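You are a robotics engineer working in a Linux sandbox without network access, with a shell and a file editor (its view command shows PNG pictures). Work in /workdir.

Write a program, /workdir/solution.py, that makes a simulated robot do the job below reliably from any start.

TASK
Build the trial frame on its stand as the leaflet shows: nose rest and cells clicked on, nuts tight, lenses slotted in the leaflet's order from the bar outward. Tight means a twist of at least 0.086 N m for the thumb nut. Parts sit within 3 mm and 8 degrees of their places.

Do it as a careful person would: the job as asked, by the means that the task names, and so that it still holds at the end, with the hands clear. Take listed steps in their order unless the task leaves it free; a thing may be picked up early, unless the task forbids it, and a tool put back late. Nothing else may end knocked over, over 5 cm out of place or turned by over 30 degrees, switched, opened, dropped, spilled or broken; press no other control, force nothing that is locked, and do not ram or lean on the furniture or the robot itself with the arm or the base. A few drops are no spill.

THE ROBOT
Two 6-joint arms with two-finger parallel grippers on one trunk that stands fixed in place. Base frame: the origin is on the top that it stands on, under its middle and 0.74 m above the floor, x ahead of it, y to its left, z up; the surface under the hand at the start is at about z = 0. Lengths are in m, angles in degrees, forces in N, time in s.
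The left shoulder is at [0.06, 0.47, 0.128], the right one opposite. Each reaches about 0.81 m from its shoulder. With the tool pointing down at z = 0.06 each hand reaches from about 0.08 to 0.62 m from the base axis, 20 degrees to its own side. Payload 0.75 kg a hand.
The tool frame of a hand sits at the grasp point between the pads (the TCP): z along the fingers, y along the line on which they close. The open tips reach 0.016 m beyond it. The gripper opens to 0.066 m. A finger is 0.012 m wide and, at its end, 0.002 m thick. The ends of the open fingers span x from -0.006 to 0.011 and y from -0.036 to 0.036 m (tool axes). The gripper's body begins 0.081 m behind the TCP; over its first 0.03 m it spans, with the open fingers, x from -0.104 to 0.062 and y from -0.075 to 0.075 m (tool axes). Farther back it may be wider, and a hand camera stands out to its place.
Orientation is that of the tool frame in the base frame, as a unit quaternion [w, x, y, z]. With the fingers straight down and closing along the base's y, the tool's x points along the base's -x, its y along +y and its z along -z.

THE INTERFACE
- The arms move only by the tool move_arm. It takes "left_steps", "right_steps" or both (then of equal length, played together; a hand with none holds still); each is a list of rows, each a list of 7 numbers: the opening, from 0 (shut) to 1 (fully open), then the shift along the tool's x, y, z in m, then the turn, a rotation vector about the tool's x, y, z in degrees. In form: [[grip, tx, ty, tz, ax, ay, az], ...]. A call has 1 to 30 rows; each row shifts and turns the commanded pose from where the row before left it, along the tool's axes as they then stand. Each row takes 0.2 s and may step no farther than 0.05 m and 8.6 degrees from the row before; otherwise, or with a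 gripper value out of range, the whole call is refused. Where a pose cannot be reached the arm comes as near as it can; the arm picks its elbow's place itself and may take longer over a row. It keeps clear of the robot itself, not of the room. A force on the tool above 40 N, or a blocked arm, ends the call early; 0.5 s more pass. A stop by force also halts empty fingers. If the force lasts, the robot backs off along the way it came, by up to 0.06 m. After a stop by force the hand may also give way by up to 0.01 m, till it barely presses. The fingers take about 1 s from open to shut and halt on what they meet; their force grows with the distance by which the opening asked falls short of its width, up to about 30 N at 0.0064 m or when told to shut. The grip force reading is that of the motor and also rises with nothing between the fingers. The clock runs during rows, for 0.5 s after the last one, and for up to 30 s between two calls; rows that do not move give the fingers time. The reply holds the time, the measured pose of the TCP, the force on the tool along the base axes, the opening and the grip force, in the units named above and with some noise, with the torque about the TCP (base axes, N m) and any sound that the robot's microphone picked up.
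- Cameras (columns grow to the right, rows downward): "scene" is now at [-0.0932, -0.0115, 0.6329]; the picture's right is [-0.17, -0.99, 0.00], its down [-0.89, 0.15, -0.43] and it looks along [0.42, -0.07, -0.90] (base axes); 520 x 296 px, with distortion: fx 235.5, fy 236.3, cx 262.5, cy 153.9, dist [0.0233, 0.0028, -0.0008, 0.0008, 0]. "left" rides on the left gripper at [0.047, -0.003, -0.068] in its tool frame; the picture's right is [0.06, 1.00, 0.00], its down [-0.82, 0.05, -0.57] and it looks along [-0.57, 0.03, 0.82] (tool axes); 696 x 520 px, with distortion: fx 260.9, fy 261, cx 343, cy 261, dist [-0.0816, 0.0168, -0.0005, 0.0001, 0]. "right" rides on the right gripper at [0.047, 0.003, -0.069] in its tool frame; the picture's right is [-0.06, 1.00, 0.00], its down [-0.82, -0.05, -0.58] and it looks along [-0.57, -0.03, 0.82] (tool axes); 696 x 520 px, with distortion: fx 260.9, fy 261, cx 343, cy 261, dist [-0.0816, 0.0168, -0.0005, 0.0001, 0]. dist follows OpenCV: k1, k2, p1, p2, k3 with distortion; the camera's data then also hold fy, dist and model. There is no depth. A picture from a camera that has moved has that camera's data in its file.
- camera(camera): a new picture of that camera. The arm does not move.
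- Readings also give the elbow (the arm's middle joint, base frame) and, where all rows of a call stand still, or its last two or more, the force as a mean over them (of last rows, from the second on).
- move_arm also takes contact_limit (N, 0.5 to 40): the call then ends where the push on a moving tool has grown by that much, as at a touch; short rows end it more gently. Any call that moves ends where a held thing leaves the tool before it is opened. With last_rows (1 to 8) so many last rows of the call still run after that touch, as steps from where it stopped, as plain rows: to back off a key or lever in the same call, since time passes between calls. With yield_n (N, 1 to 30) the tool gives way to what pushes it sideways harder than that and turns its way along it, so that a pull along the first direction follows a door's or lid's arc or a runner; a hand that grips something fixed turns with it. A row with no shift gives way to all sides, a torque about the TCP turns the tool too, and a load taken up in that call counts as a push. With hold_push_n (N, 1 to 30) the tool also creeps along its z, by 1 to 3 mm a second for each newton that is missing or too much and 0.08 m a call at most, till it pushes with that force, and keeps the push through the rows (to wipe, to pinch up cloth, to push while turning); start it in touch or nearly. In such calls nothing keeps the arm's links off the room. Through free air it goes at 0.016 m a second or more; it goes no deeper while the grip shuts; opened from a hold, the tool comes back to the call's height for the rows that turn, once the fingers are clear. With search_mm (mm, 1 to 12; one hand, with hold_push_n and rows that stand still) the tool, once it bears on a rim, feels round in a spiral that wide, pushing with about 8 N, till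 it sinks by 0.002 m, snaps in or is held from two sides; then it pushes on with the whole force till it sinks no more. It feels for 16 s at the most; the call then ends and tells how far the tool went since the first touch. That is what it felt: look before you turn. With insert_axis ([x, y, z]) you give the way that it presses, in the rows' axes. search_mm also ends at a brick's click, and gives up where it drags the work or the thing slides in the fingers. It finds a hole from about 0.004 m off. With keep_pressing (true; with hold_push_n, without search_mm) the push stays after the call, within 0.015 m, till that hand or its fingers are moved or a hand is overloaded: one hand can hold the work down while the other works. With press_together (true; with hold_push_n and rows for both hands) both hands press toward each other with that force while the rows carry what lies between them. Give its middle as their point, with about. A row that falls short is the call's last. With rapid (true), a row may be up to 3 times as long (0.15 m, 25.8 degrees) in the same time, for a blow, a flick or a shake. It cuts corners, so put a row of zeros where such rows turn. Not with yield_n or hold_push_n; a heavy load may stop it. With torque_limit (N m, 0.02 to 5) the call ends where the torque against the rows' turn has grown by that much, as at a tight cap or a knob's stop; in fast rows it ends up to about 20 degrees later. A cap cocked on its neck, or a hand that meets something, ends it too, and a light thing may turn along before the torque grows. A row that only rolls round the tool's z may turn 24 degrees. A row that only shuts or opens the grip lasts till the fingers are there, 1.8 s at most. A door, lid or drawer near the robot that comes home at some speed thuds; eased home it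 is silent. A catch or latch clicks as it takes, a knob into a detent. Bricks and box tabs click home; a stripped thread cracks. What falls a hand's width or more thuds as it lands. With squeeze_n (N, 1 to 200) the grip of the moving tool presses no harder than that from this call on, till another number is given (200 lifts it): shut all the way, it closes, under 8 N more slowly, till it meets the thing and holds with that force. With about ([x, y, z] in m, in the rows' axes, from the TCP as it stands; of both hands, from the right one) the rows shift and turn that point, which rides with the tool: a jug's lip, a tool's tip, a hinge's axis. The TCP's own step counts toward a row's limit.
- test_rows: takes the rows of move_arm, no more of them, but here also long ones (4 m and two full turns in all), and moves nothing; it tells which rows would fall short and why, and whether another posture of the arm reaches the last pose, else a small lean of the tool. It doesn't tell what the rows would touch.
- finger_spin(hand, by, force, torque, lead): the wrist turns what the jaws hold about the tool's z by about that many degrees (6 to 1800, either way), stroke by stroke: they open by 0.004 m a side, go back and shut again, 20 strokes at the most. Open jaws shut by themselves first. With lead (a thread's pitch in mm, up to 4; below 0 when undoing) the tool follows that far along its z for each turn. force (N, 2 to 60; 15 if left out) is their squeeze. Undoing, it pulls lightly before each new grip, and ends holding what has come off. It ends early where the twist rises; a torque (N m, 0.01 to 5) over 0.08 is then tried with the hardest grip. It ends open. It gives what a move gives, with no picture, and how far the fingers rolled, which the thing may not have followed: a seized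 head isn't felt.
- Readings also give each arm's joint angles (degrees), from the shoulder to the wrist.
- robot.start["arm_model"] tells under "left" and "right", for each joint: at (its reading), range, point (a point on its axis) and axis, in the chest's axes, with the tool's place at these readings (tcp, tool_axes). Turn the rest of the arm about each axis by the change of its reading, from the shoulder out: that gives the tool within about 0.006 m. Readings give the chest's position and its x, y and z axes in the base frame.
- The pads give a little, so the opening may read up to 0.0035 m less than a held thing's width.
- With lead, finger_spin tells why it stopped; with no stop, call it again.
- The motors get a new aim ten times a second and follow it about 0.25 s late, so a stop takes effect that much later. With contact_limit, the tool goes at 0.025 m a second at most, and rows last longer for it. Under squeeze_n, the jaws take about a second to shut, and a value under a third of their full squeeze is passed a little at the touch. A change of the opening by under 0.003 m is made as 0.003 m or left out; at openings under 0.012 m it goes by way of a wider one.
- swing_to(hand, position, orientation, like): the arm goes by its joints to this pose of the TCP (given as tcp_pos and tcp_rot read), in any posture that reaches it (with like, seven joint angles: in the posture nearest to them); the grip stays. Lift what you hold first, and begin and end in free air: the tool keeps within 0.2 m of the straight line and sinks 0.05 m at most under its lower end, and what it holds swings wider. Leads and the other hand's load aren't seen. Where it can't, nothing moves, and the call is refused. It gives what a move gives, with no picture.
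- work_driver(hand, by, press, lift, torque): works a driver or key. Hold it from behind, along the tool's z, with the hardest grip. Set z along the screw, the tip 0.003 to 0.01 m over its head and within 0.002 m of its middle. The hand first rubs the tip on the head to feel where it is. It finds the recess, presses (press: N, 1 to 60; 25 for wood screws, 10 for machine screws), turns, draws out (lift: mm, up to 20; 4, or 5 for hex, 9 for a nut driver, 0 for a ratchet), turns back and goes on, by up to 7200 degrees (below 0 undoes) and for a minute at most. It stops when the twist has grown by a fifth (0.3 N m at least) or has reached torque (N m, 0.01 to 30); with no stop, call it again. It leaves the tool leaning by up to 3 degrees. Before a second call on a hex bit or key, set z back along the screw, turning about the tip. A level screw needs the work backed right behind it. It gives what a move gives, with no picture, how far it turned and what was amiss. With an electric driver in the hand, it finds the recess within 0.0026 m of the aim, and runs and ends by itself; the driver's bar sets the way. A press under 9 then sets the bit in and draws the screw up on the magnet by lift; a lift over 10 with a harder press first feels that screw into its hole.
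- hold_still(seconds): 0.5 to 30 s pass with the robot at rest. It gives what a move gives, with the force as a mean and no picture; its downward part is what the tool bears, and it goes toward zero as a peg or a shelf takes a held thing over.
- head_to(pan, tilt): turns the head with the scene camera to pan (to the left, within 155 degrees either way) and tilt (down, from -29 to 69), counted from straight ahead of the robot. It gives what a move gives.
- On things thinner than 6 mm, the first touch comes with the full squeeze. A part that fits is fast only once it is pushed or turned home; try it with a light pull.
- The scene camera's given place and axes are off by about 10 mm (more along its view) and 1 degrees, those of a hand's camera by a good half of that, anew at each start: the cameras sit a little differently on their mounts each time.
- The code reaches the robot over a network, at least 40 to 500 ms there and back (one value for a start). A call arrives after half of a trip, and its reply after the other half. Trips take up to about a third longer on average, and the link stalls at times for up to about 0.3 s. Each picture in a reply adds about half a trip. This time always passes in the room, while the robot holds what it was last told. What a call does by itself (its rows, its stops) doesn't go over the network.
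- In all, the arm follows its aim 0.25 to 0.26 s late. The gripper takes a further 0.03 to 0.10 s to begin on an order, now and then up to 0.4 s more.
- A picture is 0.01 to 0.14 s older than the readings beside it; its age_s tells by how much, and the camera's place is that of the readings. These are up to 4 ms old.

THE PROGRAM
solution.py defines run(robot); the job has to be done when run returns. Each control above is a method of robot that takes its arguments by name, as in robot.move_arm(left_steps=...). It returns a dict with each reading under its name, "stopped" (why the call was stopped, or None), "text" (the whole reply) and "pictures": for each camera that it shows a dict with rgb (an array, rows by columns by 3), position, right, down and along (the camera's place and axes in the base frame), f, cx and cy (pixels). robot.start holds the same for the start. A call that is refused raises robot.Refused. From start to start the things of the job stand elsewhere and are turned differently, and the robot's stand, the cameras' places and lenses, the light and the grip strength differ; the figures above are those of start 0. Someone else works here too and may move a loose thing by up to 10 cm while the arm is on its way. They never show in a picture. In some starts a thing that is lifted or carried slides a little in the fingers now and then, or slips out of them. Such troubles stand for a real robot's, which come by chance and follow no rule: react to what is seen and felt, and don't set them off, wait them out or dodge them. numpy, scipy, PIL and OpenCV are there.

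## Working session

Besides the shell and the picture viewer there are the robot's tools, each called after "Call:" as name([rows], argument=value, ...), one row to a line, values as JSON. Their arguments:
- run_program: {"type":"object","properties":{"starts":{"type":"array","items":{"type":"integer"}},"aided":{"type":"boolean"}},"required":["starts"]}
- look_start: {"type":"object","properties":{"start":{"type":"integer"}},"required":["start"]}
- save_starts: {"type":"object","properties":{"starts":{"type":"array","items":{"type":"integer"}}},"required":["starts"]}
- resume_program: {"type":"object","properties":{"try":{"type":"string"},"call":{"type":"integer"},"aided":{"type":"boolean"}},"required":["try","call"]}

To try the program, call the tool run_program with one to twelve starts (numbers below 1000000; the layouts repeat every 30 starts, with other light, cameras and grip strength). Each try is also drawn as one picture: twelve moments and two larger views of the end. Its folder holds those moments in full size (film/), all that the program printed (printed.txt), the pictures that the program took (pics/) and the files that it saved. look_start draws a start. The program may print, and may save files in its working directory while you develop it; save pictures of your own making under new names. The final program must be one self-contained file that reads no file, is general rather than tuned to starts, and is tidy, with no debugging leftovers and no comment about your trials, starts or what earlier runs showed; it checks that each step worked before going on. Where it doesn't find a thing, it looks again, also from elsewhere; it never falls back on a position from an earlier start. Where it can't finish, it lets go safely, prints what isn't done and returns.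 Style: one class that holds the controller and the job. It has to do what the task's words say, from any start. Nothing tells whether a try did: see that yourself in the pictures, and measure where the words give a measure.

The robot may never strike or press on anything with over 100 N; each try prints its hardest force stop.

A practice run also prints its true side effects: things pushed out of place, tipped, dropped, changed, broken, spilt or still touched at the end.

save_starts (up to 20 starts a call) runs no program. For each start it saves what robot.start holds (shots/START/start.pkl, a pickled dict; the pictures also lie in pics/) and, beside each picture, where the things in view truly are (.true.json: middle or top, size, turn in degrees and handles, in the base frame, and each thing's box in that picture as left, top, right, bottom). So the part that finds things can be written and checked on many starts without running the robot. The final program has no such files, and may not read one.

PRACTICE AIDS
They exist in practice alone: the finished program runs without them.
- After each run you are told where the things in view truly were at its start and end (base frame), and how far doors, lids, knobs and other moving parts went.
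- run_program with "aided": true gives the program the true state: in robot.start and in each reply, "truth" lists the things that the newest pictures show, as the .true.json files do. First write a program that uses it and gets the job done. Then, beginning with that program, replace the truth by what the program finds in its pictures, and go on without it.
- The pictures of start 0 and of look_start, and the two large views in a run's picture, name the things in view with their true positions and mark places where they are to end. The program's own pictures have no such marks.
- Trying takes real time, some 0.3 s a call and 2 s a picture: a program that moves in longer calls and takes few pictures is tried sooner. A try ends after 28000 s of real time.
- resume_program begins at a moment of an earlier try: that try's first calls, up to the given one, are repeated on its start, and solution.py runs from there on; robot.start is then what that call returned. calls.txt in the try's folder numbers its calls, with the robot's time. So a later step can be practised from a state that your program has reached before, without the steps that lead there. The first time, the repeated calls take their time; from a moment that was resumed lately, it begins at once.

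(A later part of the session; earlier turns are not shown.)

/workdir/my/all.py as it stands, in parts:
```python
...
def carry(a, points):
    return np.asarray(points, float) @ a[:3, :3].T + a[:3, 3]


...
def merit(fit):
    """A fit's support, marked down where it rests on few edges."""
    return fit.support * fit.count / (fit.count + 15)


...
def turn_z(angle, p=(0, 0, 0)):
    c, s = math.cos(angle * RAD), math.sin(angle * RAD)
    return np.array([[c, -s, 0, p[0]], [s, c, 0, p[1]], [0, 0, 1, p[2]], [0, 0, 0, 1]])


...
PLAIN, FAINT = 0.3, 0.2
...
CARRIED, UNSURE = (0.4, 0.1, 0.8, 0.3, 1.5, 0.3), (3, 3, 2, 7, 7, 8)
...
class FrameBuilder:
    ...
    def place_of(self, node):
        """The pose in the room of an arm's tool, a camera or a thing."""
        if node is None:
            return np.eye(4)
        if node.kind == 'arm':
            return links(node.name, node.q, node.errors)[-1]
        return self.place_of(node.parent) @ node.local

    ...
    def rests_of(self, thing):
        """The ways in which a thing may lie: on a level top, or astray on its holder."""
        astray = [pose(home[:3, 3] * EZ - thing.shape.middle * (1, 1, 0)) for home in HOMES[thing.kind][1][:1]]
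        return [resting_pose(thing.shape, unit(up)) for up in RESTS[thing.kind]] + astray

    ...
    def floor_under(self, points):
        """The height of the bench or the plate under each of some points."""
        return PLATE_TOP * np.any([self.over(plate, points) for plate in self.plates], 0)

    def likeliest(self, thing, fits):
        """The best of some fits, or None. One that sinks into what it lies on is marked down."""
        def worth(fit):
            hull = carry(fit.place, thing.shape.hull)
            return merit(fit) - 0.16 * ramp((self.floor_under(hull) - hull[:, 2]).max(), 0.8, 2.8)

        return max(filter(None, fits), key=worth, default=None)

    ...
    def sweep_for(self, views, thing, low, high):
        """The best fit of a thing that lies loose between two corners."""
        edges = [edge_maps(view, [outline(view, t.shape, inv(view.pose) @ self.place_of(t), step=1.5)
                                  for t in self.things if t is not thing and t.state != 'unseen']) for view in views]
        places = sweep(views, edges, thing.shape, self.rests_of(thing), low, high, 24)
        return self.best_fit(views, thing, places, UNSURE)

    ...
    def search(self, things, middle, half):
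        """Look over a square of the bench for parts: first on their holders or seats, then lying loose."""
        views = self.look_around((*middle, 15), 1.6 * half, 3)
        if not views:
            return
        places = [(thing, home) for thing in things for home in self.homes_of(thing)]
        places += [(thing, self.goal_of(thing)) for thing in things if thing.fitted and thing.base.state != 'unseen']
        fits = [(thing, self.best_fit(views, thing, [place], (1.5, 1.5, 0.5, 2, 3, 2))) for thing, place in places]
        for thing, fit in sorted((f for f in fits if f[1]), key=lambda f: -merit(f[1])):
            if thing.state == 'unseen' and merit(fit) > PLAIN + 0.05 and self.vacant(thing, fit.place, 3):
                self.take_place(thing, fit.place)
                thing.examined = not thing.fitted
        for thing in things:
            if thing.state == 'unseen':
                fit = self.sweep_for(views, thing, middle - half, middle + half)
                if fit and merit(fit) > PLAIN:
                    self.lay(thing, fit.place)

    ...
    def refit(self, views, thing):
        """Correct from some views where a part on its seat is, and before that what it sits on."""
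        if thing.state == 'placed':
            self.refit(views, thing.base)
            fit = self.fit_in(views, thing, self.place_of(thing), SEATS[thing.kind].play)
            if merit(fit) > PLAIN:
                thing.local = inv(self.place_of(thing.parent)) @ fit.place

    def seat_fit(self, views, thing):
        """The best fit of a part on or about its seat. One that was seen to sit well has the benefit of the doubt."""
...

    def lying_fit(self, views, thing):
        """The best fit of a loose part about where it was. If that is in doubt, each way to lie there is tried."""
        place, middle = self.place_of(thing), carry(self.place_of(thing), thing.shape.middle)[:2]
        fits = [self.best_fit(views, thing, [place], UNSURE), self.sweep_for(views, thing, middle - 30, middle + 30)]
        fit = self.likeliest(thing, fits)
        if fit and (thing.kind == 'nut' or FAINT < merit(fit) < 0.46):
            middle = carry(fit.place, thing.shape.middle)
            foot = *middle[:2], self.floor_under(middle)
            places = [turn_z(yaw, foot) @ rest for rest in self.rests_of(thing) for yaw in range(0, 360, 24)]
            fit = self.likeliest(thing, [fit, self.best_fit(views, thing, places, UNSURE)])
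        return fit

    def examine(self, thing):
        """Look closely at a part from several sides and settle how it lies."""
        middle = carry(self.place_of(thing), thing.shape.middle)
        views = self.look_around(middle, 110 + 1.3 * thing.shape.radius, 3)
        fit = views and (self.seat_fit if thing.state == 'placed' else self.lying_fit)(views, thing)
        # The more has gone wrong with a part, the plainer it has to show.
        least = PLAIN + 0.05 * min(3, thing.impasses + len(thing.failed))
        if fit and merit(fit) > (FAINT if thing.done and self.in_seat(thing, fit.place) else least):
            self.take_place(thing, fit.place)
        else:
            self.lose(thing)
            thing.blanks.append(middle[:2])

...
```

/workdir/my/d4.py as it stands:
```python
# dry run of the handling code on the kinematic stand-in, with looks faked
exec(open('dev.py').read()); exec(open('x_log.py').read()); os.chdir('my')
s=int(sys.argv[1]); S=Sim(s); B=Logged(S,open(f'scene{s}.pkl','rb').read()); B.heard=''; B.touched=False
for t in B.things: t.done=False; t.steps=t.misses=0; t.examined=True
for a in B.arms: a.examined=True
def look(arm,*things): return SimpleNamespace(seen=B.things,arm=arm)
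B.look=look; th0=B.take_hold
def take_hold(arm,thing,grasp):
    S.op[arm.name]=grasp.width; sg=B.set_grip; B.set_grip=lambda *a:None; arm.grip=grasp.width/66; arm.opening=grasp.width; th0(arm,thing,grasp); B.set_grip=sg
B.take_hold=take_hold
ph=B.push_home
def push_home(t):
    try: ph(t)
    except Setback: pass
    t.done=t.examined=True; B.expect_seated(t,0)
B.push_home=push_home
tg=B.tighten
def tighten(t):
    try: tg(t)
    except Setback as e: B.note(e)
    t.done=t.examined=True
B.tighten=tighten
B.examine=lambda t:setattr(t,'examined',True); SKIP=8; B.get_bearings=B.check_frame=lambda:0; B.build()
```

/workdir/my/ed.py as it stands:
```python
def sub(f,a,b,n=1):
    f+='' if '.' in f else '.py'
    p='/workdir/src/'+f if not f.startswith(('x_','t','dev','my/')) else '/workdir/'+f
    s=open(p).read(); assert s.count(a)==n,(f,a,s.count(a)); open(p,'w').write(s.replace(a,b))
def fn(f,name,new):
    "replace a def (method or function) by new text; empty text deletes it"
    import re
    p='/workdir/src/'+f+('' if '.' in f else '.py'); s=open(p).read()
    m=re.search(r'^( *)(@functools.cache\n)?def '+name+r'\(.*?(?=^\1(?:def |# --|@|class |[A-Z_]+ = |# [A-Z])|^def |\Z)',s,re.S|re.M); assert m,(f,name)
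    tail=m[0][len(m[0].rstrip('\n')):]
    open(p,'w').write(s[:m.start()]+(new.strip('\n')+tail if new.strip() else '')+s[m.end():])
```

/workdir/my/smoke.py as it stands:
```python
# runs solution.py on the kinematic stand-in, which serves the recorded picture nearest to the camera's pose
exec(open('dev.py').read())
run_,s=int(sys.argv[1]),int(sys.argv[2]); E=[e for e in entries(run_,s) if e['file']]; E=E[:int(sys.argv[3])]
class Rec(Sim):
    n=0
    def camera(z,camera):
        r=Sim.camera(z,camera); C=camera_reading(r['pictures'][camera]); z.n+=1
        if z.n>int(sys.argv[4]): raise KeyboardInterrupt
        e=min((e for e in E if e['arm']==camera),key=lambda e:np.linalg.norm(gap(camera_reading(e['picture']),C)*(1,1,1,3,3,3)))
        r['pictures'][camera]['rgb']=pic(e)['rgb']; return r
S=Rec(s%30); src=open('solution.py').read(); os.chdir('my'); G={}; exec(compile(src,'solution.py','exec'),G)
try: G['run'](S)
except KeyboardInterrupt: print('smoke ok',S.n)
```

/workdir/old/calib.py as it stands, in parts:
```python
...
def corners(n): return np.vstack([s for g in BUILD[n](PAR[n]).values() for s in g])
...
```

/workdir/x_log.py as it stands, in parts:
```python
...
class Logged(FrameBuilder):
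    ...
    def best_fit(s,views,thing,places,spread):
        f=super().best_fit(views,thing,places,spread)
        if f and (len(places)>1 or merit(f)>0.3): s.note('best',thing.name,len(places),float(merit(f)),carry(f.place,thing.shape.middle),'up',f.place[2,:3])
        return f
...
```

View /workdir/my/a.png

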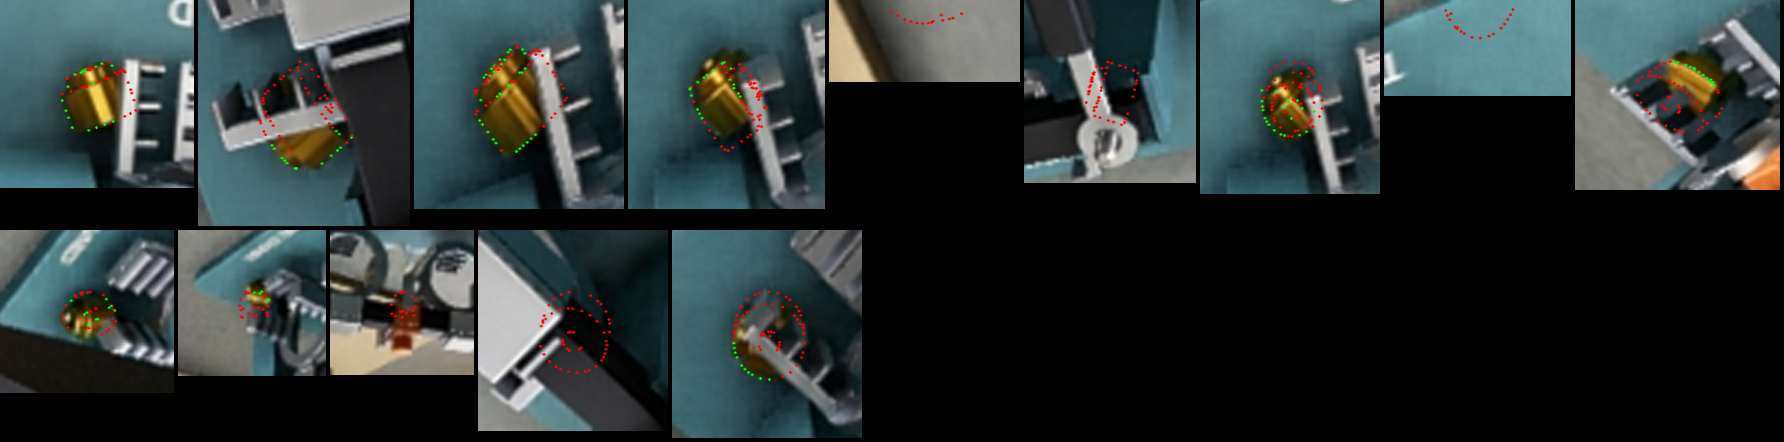

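```bash
cd /workdir/my && python - <<'E'
from ed import *
fn('i_find','lying_fit','''
    def lying_fit(self, views, thing, low, high, known=()):
        """The best fit of a loose part between two corners. If it is in doubt, each way to lie there is tried."""
        fit = self.likeliest(thing, [self.best_fit(views, thing, known, UNSURE),
                                     self.sweep_for(views, thing, low, high)])
        if fit and (thing.kind == 'nut' or FAINT < merit(fit) < 0.46):
            middle = carry(fit.place, thing.shape.middle)
            foot = *middle[:2], self.floor_under(middle)
            places = [turn_z(yaw, foot) @ rest for rest in self.rests_of(thing) for yaw in range(0, 360, 24)]
            fit = self.likeliest(thing, [fit, self.best_fit(views, thing, places, UNSURE)])
        return fit
''')
sub('i_find','''        fit = views and (self.seat_fit if thing.state == 'placed' else self.lying_fit)(views, thing)
''','''        if thing.state == 'placed':
            fit = views and self.seat_fit(views, thing)
        else:
            fit = views and self.lying_fit(views, thing, middle[:2] - 30, middle[:2] + 30, [self.place_of(thing)])
''')
sub('i_find','fit = self.sweep_for(views, thing, middle - half, middle + half)','fit = self.lying_fit(views, thing, middle - half, middle + half)')
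E
cd /workdir; grep -n "lying_fit\|sweep_for" src/*.py x_*.py; cat x_exp.py; cat x_log.py; cat build.sh final.sh; cat lg.sh
```

```text
src/g_look.py:182:    def sweep_for(self, views, thing, low, high):
src/i_find.py:135:                fit = self.lying_fit(views, thing, middle - half, middle + half)
src/i_find.py:197:    def lying_fit(self, views, thing, low, high, known=()):
src/i_find.py:200:                                     self.sweep_for(views, thing, low, high)])
src/i_find.py:215:            fit = views and self.lying_fit(views, thing, middle[:2] - 30, middle[:2] + 30, [self.place_of(thing)])
LIMIT,SKIP=3200,0
RESUME='/workdir/runs/037_start109/states/970.pkl'


import pickle,os,io,time,traceback,re
np.set_printoptions(precision=1,suppress=True,linewidth=190)
class _P(pickle.Pickler):
    def persistent_id(s,o):
        for k,v in SHAPES.items():
            if o is v: return k
        if isinstance(o,SimpleNamespace) and (hasattr(o,'slope_x') or hasattr(o,'planes')): return 'none'
    def reducer_override(s,o):
        return (SimpleNamespace,(),o.__dict__) if isinstance(o,Node) else NotImplemented
class _U(pickle.Unpickler):
    def persistent_load(s,k): return SHAPES.get(k)
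    def find_class(s,m,n): return Node if n in('Node','SimpleNamespace') else super().find_class(m,n)
_SKIP=('robot','logf','shot','now','truth','txt','ncall','depth')
def _dump(B):
    f=io.BytesIO(); _P(f).dump({k:v for k,v in B.__dict__.items() if k not in _SKIP and not callable(v)}); return f.getvalue()
def _s(x):
    if isinstance(x,Node): return x.name if hasattr(x,'name') else f'grasp{carry(x.tool,BITE)}z{x.tool[:3,2]}y{x.tool[:3,1]}'
    if isinstance(x,np.ndarray): return str(twist(x) if x.shape==(4,4) else x)
    if isinstance(x,float): return f'{x:.2f}'
    if isinstance(x,(list,tuple)): return '['+','.join(map(_s,x))+']'
    return '' if callable(x) or isinstance(x,SimpleNamespace) else str(x)
class Logged(FrameBuilder):
    def __init__(s,robot,state=None):
        s.logf=open('log.pkl','wb'); s.txt=open('log.txt','w'); s.shot=s.now=s.ncall=s.depth=0; s.truth=robot.start.get('truth')
        if state is None: super().__init__(robot)
        else: s.trouble=''; s.__dict__.update(_U(io.BytesIO(state)).load()); s.robot=robot; [t.__dict__.setdefault('nut',s.parts[k+2] if k in(4,5) else None) for k,t in enumerate(s.parts)]; [t.__dict__.setdefault(k,0) for t in s.things for k in 'run pushes reviews impasses fitted roll'.split()]; s.take_readings(robot.start)
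    def note(s,*a): s.txt.write(f'{s.now:6.0f} c{s.ncall} '+' '*s.depth+' '.join(map(_s,a))+'\n'); s.txt.flush()
    def take_readings(s,reply):
        s.now=reply['time']; return super().take_readings(reply)
    def call(s,control,**kw):
        s.ncall+=1; r=super().call(control,**kw)
        extra=[l for l in r.get('text','').split('\n') if l.strip() and not re.match(r'(time|left_|right_|chest|head pan|stops so far|(left|right) joints allow)',l)]
        if extra or r['stopped']: s.note('  >',control,r['stopped'],' | '.join(extra)[:500])
        return r
    def snap(s,arm,picture=None):
        given=picture is not None
        if not given:
            s.ncall+=1; r=s.robot.camera(camera=arm.name); picture=r['pictures'][arm.name]; s.truth=r.get('truth')
        p={k:v for k,v in picture.items() if k!='rgb'}
        p['png']=cv2.imencode('.png',np.uint8(picture['rgb']))[1] if given else None
        s.shot+=not given
        cov=s.cov; s.cov=np.float32(cov); state=_dump(s); s.cov=cov
        pickle.dump(dict(state=state,picture=p,arm=arm.name,truth=s.truth,time=s.now,shot=s.shot,where=[f.name for f in traceback.extract_stack()[-9:-1] if f.name not in('w','look')]),s.logf); s.logf.flush()
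        s.merits=[]
        return super().snap(arm,picture)
    def fit(s,view,thing,*a,**k):
        f=super().fit(view,thing,*a,**k); s.merits.append((thing,f)); return f
    def look(s,arm,*things):
        was={t:inv(s.place_of(arm))@s.place_of(t) for t in s.things if t.state!='unseen'}
        v=super().look(arm,*things); out=[]
        for t in dict.fromkeys(t for t,f in s.merits):
            F=[f for u,f in s.merits if u is t]; d=''
            if t in was and t in v.seen: g=gap(inv(s.place_of(arm))@s.place_of(t)@pose(t.shape.middle),was[t]@pose(t.shape.middle)); d=f' d{np.linalg.norm(g[:3]):.1f}/{np.linalg.norm(g[3:]):.1f}'
            out.append(('' if t in v.seen else '!')+t.name+' '+','.join(f'{merit(f)*100:.0f}' for f in F[:2])+(f'+{len(F)-2}' if len(F)>2 else '')+f' n{F[0].count}'+d)
        s.merits=[]; s.note(f'#{s.shot}',arm.name[0].upper(),'; '.join(out)); return v
    def aside(s,*a):
        r=super().aside(*a); s.note('aside',np.linalg.norm(r,axis=1)); return r
    def plan(s,thing):
        t=time.process_time()
        r=super().plan(thing); s.note('PLAN',thing.name,f'{time.process_time()-t:.1f}s'); return r
    def best_fit(s,views,thing,places,spread):
        f=super().best_fit(views,thing,places,spread)
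        if f and (len(places)>1 or merit(f)>0.3): s.note('best',thing.name,len(places),float(merit(f)),carry(f.place,thing.shape.middle),'up',f.place[2,:3])
        return f
    def take_hold(s,arm,*a):
        try: super().take_hold(arm,*a)
        finally: s.note('opening',float(arm.opening))
    def advance(s,thing):
        os.makedirs('states',exist_ok=True); open(f'states/{s.ncall}.pkl','wb').write(_dump(s))
        if s.now>LIMIT: raise TimeoutError
        try: super().advance(thing)
        except Setback as e:
            if SKIP and ('no way' in str(e) or thing.steps>=SKIP) and thing.kind!='bar':
                s.note('SKIPPED',thing.name,e); s.recover()
                for a in s.arms:
                    if a.load: s.set_aside(a)
                for t in s.parts:
                    if t is thing or t.base is thing or (thing.kind=='side arm' and t.name==thing.name.replace('side arm','nut')): t.done=t.examined=True
            else: raise
def _wrap(name):
    def w(s,*a,**k):
        s.note(name.upper(),*a); s.depth+=1
        try: return getattr(FrameBuilder,name)(s,*a,**k)
        finally: s.depth-=1
    setattr(Logged,name,w)
for _n in 'pick insert hand_over lay_down examine find search recover park lose tighten spin raise_tab straighten make_way reseat swing_back push_home check_frame survey set_aside review_load'.split():
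    if hasattr(FrameBuilder,_n): _wrap(_n)
LIMIT,SKIP=1e9,0
def run(robot):
    state=open(RESUME,'rb').read() if 'RESUME' in globals() else None
    B=Logged(robot,state)
    try:
        if 'experiment' in globals(): experiment(B)
        elif state is None: B.build()
        else: B.get_bearings=lambda:0; B.build()
    except Exception: B.note(traceback.format_exc()[-600:])
    B.note('END')
#!/bin/bash
# build.sh [extra dev files]: concatenates the sources into solution.py
cd /workdir; cat src/[a-z]_*.py "$@" > solution.py; python -c "import ast;ast.parse(open('solution.py').read())"; wc -l solution.py
#!/bin/bash
# the final program: the sources without the dev notes
cd /workdir; cat src/[a-z]_*.py | grep -v '^ *self\.note(' > solution.py; python -c "import ast;ast.parse(open('solution.py').read())"; wc -l solution.py; grep -n 'note' solution.py
true
#!/bin/bash
# lg.sh run start [from call] [to call]: compact log
sed -E 's/(left|right) joints allow a turn[^|]*\|? ?//; s/(lens|parts) board [0-9,+]+ n[0-9]+ d[0-9]\.[0-9]\/0\.[0-9];? ?//g; s/ +/ /g' runs/$(printf %03d $1)_start$2/log.txt | grep -vE '> move_arm None *$' | awk -v a=${3:-0} -v b=${4:-99999} '{c=substr($2,2)+0} ($2!~/^c[0-9]/)||(c>=a&&c<=b)' | cut -d' ' -f3- | cut -c1-${W:-260}
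```

```bash
cd /workdir; cat src/h_travel.py; cat src/j_plan.py
```

```text
    # -- Getting about ---------------------------------------------------------------------------

    def extent(self, arm):
        """Points that span a hand and its load, in the tool's frame."""
        back = inv(self.place_of(arm))
        return np.vstack([hand_hull(max(arm.opening, 66 * arm.grip))]
                         + [carry(back @ self.place_of(thing), thing.shape.hull) for thing in self.riders(arm)])

    def balls(self, arm, q):
        balls = arm_balls(arm.name, q, arm.errors)
        if arm.load:
            hull = arm.load.shape.hull
            points = carry(links(arm.name, q, arm.errors)[-1] @ arm.load.local, hull[::1 + len(hull) // 12])
            balls = np.vstack([balls, np.c_[points, np.full(len(points), 10)]])
        return balls

    def room_gap(self, balls):
        """How far balls are from the leaflet and the head's mast."""
        local = carry(inv(self.leaflet @ turn_y(LEAFLET_LEAN)), balls[:, :3])
        nearest = np.clip(local, (0, -LEAFLET_HALF, 0), (150, LEAFLET_HALF, LEAFLET_HEIGHT))
        return min((np.linalg.norm(local - nearest, axis=1) - balls[:, 3]).min(), ball_gap(balls, MAST_BALLS))

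    def hand_gap(self, arm, q, opening):
        """The same for an arm in a posture; where it is close, the hand's true shape counts."""
        balls = arm_balls(arm.name, q, arm.errors)
        free = self.room_gap(balls)
        if -25 < free < 15:
            cloud = carry(links(arm.name, q, arm.errors)[-1], hand_cloud(opening))
            balls = np.vstack([balls[:-len(HAND_BALLS)], np.c_[cloud, np.full(len(cloud), 8)]])
            free = max(free, min(15, self.room_gap(balls)))
        return free

    def rise(self, arm, q):
        """The joint path on which a hand goes straight up from q till it is above all that is on the bench."""
        tool = links(arm.name, q, arm.errors)[-1]
        need = CEILING - carry(tool, self.extent(arm))[:, 2].min()
        heights = np.linspace(0, need, 2 + int(need / 10))[1:] if need > 0 else []
        return [q] + [self.posture(arm, lifted(tool, z)) for z in heights]

    def crossing(self, arm, start, end, tuck, swing):
        """A joint path that stays above the bench; on the way the arm is tucked in and swung out by some degrees."""
        path, extent = [], self.extent(arm)
        for share in np.linspace(0, 1, 2 + int((np.abs(end - start).max() + 2 * max(tuck, swing)) / 3)):
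            along = ramp(share, 0.2, 0.8) if swing else share
            away = ramp(min(share, 1 - share), 0, 0.2) if swing else math.sin(math.pi * share)
            detour = away * np.array([-swing, -tuck, 0.7 * tuck, 0, 0, 0])
            q = np.clip(start + along * (end - start) + detour, LOWEST, HIGHEST)
            while carry(links(arm.name, q, arm.errors)[-1], extent)[:, 2].min() < CEILING - 5 and q[1] > LOWEST[1]:
                q[1] -= 0.5
            path.append(q)
        return path

    def route(self, arm, q):
        """A path to q that is clear of the room and the other arm, or None."""
        up, down = self.rise(arm, arm.q), self.rise(arm, q)[::-1]
        other = self.balls(self.other(arm), self.other(arm).q)

        def gaps(path):
            return np.array([(self.room_gap(b), ball_gap(b, other)) for b in (self.balls(arm, p) for p in path)])

        least = np.minimum((20, 25), gaps([up[-1], down[0]]).min(0) - 3)
        if gaps(down)[:, 1].min() < 15:
            return None
        for tuck, swing in (0, 0), (12, 0), (25, 0), (45, 0), (0, 15), (15, 15), (30, 30), (30, 60):
            across = self.crossing(arm, up[-1], down[0], tuck, swing)
            if np.all(gaps(across) > least):
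                return up + across + down
        return None

    def check(self, arm, stopped):
        if stopped:
            raise Setback(f'the {arm.name} arm was stopped: {stopped}')

    def follow(self, arm, path, pace=32.0):
        self.check(arm, self.move(arm, path, pace))

    def get_free(self, arm):
        """If an arm's commanded pose is in doubt, take it up into free air and set that anew."""
        if not arm.sure:
            arm.aim = arm.q if arm.aim is None else arm.aim
            path = self.rise(arm, arm.q)
            if len(path) > 1:
                self.move(arm, path, 20, learn=False)
            with contextlib.suppress(Setback):
                self.anchor(arm)

    def travel(self, arm, q, beside=False):
        """Take an arm to a posture over the top of things; the other arm makes way if it has to."""
        self.get_free(arm)
        other, path = self.other(arm), self.route(arm, q)
        crowded = path is None or ball_gap(self.balls(arm, q), self.balls(other, other.q)) < 90
        if crowded and not beside and np.abs(other.q - PARKED)[:5].max() > 5:
            self.park(other)
            path = self.route(arm, q)
        if path is None:
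            raise Setback(f'the {arm.name} arm has no clear way')
        self.follow(arm, path)

    def park(self, arm):
        parked = np.r_[PARKED[:5], np.clip(arm.q[5], -90, 90)]
        self.get_free(arm)
        self.follow(arm, self.route(arm, parked) or self.rise(arm, arm.q) + [parked])

    def viewpoint(self, arm, target, distance, tilts=(0, 12, 24, 36), headings=range(-180, 180, 30)):
        """The handiest posture from which an arm's camera sees a point, with a cost; None if there is none."""
        found = []
        for tilt, heading in itertools.product(tilts, headings):
            axes = rot((0, 0, heading)) @ rot((0, 9 - tilt, 0)) @ DOWN
            tool, sight = pose(target - axes @ (distance * SIGHT + arm.mount[:3, 3]), axes), axes @ SIGHT
            too_low = max(0, CEILING - 15 - carry(tool, self.extent(arm))[:, 2].min())
            q = joints_for(arm.name, pose(too_low * sight / sight[2]) @ tool, arm.errors)
            if slack(q) > 3:
                found.append((3 * abs(tilt - tilts[0]) + 0.3 * np.abs(q - arm.q).sum(), tilt, heading, q))
        for cost, _, _, q in sorted(found):
            if self.room_gap(self.balls(arm, q)) > 20:
                return cost, q
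        return None

    # -- Planning how to hold a part -------------------------------------------------------------

    def obstacles(self, thing, middle):
        """Points on the other things near a spot."""
        aloft = [rider for arm in self.arms for rider in self.riders(arm)]
        points = np.vstack([carry(self.place_of(other), other.shape.cloud) for other in self.things
                            if other is not thing and other.state != 'unseen' and other not in aloft])
        return points[np.linalg.norm(points - middle, axis=1) < 260]

    def headroom(self, tool, opening):
        """How far a hand stays above the bench and the plates; the palm is given 6 mm more room."""
        hull = carry(tool, hand_hull(opening))
        return (hull[:, 2] - self.floor_under(hull) - 6 * (np.arange(len(hull)) < len(PALM.hull))).min()

    def clearance(self, points, tool, narrow, wide):
        """How far a hand stays from some points and from what is under it while it opens from narrow to wide."""
        return min(self.headroom(tool, wide) + 1.2, hand_clearance(carry(inv(tool), points), narrow, wide))

    def posture_cost(self, arm, tools, opening):
        """What it costs to have the tool at some poses, nearness to the joints' limits and to the room counted."""
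        postures = [joints_for(arm.name, tool, arm.errors) for tool in tools]
        leeway = min(map(slack, postures))
        if leeway < 0 or np.abs(postures[-1] - postures[0]).max() > 70:
            return math.inf
        free = self.hand_gap(arm, postures[0], opening)
        return math.inf if free < 0 else max(0, 12 - leeway) ** 2 / 5 + max(0, 25 - free) ** 2 / 12

    def way_down(self, arm, tool, width, points, rooms, height):
        """The cost of bringing a hand straight down to a pose and how wide to open it there; None if it cannot."""
        lean = angle_between(tool[:3, 2], -EZ)
        cost = math.inf if lean > 66 else self.posture_cost(arm, [tool, lifted(tool, height)], width + rooms[-1])
        ways = []
        for room in rooms if cost < math.inf else ():
            wide, clear = min(66, width + room), math.inf
            for z in (0, 7, 16, 30, 50):
                clear = min(clear, self.clearance(points, lifted(tool, z), width, wide))
                if clear < 0.2:
                    break
            else:
                tight = 5 * max(0, 4 - clear) + 50 * max(0, 1.4 - clear) + (rooms[0] - room) / 2
                ways.append((cost + lean ** 2 / 100 + tight, wide))
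            if clear > 2.5:
                break
        return min(ways, default=None)

    def ways_to_pick(self, thing):
        """For each hold (arm, grasp) with which a part can be picked up: its cost and that step."""
        place, ways = self.place_of(thing), {}
        points, own = self.obstacles(thing, place[:3, 3]), carry(place, thing.shape.cloud)
        for arm, grasp, turn in itertools.product(self.arms, grasps_of(thing.model, thing.kind), turns_of(thing.kind)):
            tool = place @ turn @ grasp.tool
            way = abs(tool[2, 1]) < 0.72 and self.way_down(arm, tool, grasp.width, points, (24, 14, 8), 12)
            if way and all(hand_clearance(carry(inv(lifted(tool, z)), own), way[1], way[1]) > 1 for z in (5, 12, 22)):
                cost = way[0] + grasp.cost + 40 * abs(tool[2, 1]) + 40 * thing.failed.count((arm, grasp))
                if cost < ways.get((arm, grasp), (math.inf,))[0]:
                    ways[arm, grasp] = cost, functools.partial(self.pick, arm, thing, grasp, turn, way[1])
        return ways

    def way_to_fit(self, thing, points, hold):
        """The cost of fitting a part with a hold, and that step; None if it cannot be."""
        (arm, grasp), seat, ways = hold, SEATS[thing.kind], []
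        for turn, drop in itertools.product(turns_of(thing.kind), seat.drops):
            tool = self.goal_of(thing) @ lifted(turn, drop) @ grasp.tool
            way = self.way_down(arm, tool, grasp.width, points, (14, 6), seat.entry - drop + 12)
            if way:
                step = functools.partial(self.insert, arm, thing, lifted(turn, drop), way[1])
                ways.append((way[0] + 8 * (drop - seat.drops[0]), step))
        return min(ways, key=lambda way: way[0], default=None)

    def stance(self, thing, spot, key, opening, turns, upright):
        """The best arm and pose, in the frame of a part's seat, to put a point of an empty hand on a spot.

        The hand points down, but for one of the turns (heading, slant, cost) and the lean that its reach calls for.
        """
        seat = self.goal_of(thing) @ pose(self.height_of(thing) * EZ)
        at = carry(seat, spot)
        points, ways = self.obstacles(thing, at), []
        for arm, lean, (heading, slant, cost) in itertools.product(self.arms, (0, 2, 4, 7, 10, 15, 22), turns):
            axes = rot(yaw_of(seat) * EZ) @ rot(slant * EX) @ rot(heading * EZ) @ DOWN
            tool = leaning(arm.name, pose(at, axes) @ pose(-key), at, lean)
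            way = self.way_down(arm, tool, max(0, opening - 10), points, (min(10, opening),), 8)
            if way:
                cost += way[0] + upright * lean + np.abs(joints_for(arm.name, tool, arm.errors) - arm.q).sum() / 30
                ways.append((cost, len(ways), arm, inv(seat) @ tool))
        if not ways:
            raise Setback(f'no hand gets at the {thing.name}')
        return min(ways)[2:]

    def meeting(self, thing, giver, taker):
        """A pose of a part in free air at which two holds can have it at once, with its cost; None if there is none."""
        left, right = (dict((giver, taker))[arm].tool[:3, 2] for arm in self.arms)
        across = unit(right - left)
        ahead = unit(np.cross(across, 0.01 * giver[1].tool[:3, 0] - left - right))
        axes = np.c_[ahead, across, np.cross(ahead, across)]
        found = []
        for roll, pitch, yaw in itertools.product((0, -20, 20, -40, 40), (0, -30, 30, -60, 60), (0, -30, 30)):
            turn = rot((0, 0, yaw)) @ rot((roll, 0, 0)) @ rot((0, pitch, 0)) @ axes.T
            place = pose(MEETING, turn) @ pose(-thing.shape.middle)
            cost = (abs(roll) + abs(pitch) + abs(yaw)) / 10
            for arm, grasp in giver, taker:
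                tools = [place @ grasp.tool @ pose((0, 0, -back)) for back in (0, STAND_OFF)]
                low = carry(tools[0], hand_hull(66))[:, 2].min() < CEILING
                cost += math.inf if low or cost == math.inf else self.posture_cost(arm, tools, 66)
            found.append((cost, len(found), place))
            if cost < 5:
                break
        cost, _, place = min(found)
        return None if cost == math.inf else (cost, place)

    def bare_spots(self, thing, aside=0):
        """Spots with nothing near in the middle of the bench, or some way to its left, the roomiest first."""
        middle = np.array([230, aside, 0])
        points = self.obstacles(thing, middle)[::9, :2]
        offsets = level_grid(np.arange(-80, 190, 15.0), np.arange(-150, 151, 15.0), 0).reshape(-1, 3)
        spots, needed = middle + offsets, thing.shape.radius + 15
        room = np.linalg.norm(spots[:, None, :2] - points, axis=2).min(1, initial=200)
        room[(self.floor_under(spots) > 0) | (np.linalg.norm(offsets, axis=1) > 200)] = 0
        best = np.argsort(np.abs(offsets).sum(1) / 8 - np.minimum(room, needed + 45))
        return [spots[k] for k in best if room[k] >= min(0.9 * room.max(), needed)][:40:8]

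    def over_bare_spot(self, arm):
        """Take a hand, with its fingers down and its load, over a bare spot of the bench."""
        for aside in 0, 120, 240:
            for spot in self.bare_spots(arm.load, aside * SIDE[arm.name]):
                if found := self.viewpoint(arm, spot, 150, tilts=(9,)):
                    self.travel(arm, found[1])
                    return
        raise Setback(f'there is no bare spot for the {arm.load.name}')

    def ways_to_pass(self, thing):
        """A function that gives the cost of going from one hold of a part to another, and that step."""
        spots = [(spot, self.obstacles(thing, spot)) for spot in self.bare_spots(thing)]

        @functools.cache
        def on_bench(arm, grasp, rest, spot, yaw):
            place = turn_z(yaw, spots[spot][0]) @ rests_for(thing.model, thing.kind, grasp)[rest]
            way = self.way_down(arm, place @ grasp.tool, grasp.width, spots[spot][1], (14,), 12)
            return way[0] if way else math.inf, place

        def way_to_pass(giver, taker):
            apart = 0 if giver[0] is taker[0] else hands_apart(giver[1], taker[1])
            found = apart > 1.5 and self.meeting(thing, giver, taker)
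            ways = []
            if found:
                cost = PASSING + found[0] + 1.5 * (8 - apart) ** 2 + 40 * thing.failed.count(taker)
                ways.append((cost, functools.partial(self.hand_over, thing, taker[1], found[1])))
            rests = set.intersection(*(set(rests_for(thing.model, thing.kind, grasp)) for _, grasp in (giver, taker)))
            for where in itertools.product(rests, range(len(spots)), range(0, 360, 30)):
                cost, place = on_bench(*giver, *where)
                if cost < math.inf and (cost := cost + on_bench(*taker, *where)[0]) < math.inf:
                    ways.append((PASSING + 15 + cost, functools.partial(self.lay_down, giver[0], thing, place)))
                    if cost < 60:
                        break
            return min(ways, key=lambda way: way[0], default=None)

        return way_to_pass

    def plan(self, thing):
        """The first step of the cheapest way to get a part to its place, from hold to hold; None if there is none."""
        points = self.obstacles(thing, self.goal_of(thing)[:3, 3])
        if thing.state == 'held':
            hold = thing.parent, Node(tool=inv(thing.local), width=thing.width, cost=0)
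            way = self.way_to_fit(thing, points, hold)
            if way:
                return way[1]
            starts = {hold: (0, None)}
        else:
            starts = self.ways_to_pick(thing)
        holds = list(itertools.product(self.arms, grasps_of(thing.model, thing.kind)))
        ends = {hold: way[0] for hold in holds if (way := self.way_to_fit(thing, points, hold))}
        way_to_pass, queue, reached, order = self.ways_to_pass(thing), [], set(), itertools.count()
        detour = 1.5 * PASSING + min(ends.values(), default=math.inf)

        def enqueue(cost, hold, step, giver=None):
            """With a giver, the cost of passing from that hold is still to be added."""
            guess = cost + PASSING * bool(giver) + min(ends.get(hold, math.inf), detour)
            heapq.heappush(queue, (guess, next(order), cost, hold, step, giver))

        for hold, (cost, step) in starts.items():
            enqueue(cost, hold, step)
        while queue and ends:
            _, _, cost, hold, step, giver = heapq.heappop(queue)
            if hold in reached:
                continue
            if giver:
                if way := way_to_pass(giver, hold):
                    enqueue(cost + way[0], hold, step or way[1])
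            elif ends.get(hold, math.inf) <= detour:
                return step
            else:
                reached.add(hold)
                for taker in holds:
                    enqueue(cost + taker[1].cost, taker, step, hold)
        return None
```

```bash
cd /workdir; echo 'LIMIT,SKIP=3200,0' > x_exp.py; ./final.sh; python my/lint.py | tail -8; timeout 500 python my/smoke.py 35 80 60 30 2>&1 | tail -8
```

```text
2666 solution.py
unused arg doubt self
unused arg lead self
unused arg posture self
unused arg rests_of self
unused arg balls self
unused arg check self
default never overridden sample_edges spacing
default never overridden find_edges count
smoke ok 31
```

```bash
cd /workdir; timeout 550 python my/d4.py 12 2>&1 | tail -8; ./build.sh x_log.py x_exp.py
```

```text
2773 solution.py
```

```bash
cd /workdir; cat my/d4.py; timeout 550 python my/d4.py 12 ; echo rc $?
```

```text
# dry run of the handling code on the kinematic stand-in, with looks faked
exec(open('dev.py').read()); exec(open('x_log.py').read()); os.chdir('my')
s=int(sys.argv[1]); S=Sim(s); B=Logged(S,open(f'scene{s}.pkl','rb').read()); B.heard=''; B.touched=False
for t in B.things: t.done=False; t.steps=t.misses=0; t.examined=True
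for a in B.arms: a.examined=True
def look(arm,*things): return SimpleNamespace(seen=B.things,arm=arm)
B.look=look; th0=B.take_hold
def take_hold(arm,thing,grasp):
    S.op[arm.name]=grasp.width; sg=B.set_grip; B.set_grip=lambda *a:None; arm.grip=grasp.width/66; arm.opening=grasp.width; th0(arm,thing,grasp); B.set_grip=sg
B.take_hold=take_hold
ph=B.push_home
def push_home(t):
    try: ph(t)
    except Setback: pass
    t.done=t.examined=True; B.expect_seated(t,0)
B.push_home=push_home
tg=B.tighten
def tighten(t):
    try: tg(t)
    except Setback as e: B.note(e)
    t.done=t.examined=True
B.tighten=tighten
B.examine=lambda t:setattr(t,'examined',True); SKIP=8; B.get_bearings=B.check_frame=lambda:0; B.build()
rc 0
```

```bash
cd /workdir; tail -3 my/log.txt | cut -c1-200; grep -c SETBACK my/log.txt; tail -5 solution.py; df -h /workdir | tail -1
```

```text
   559 c656  sits True [ 0. -0.  0.] 0.00 [0.]
   559 c656 PARK left
   559 c657 PARK right
0
        elif state is None: B.build()
        else: B.get_bearings=lambda:0; B.build()
    except Exception: B.note(traceback.format_exc()[-600:])
    B.note('END')
LIMIT,SKIP=3200,0
/dev/vda        252G   16G   66G  20% /
```

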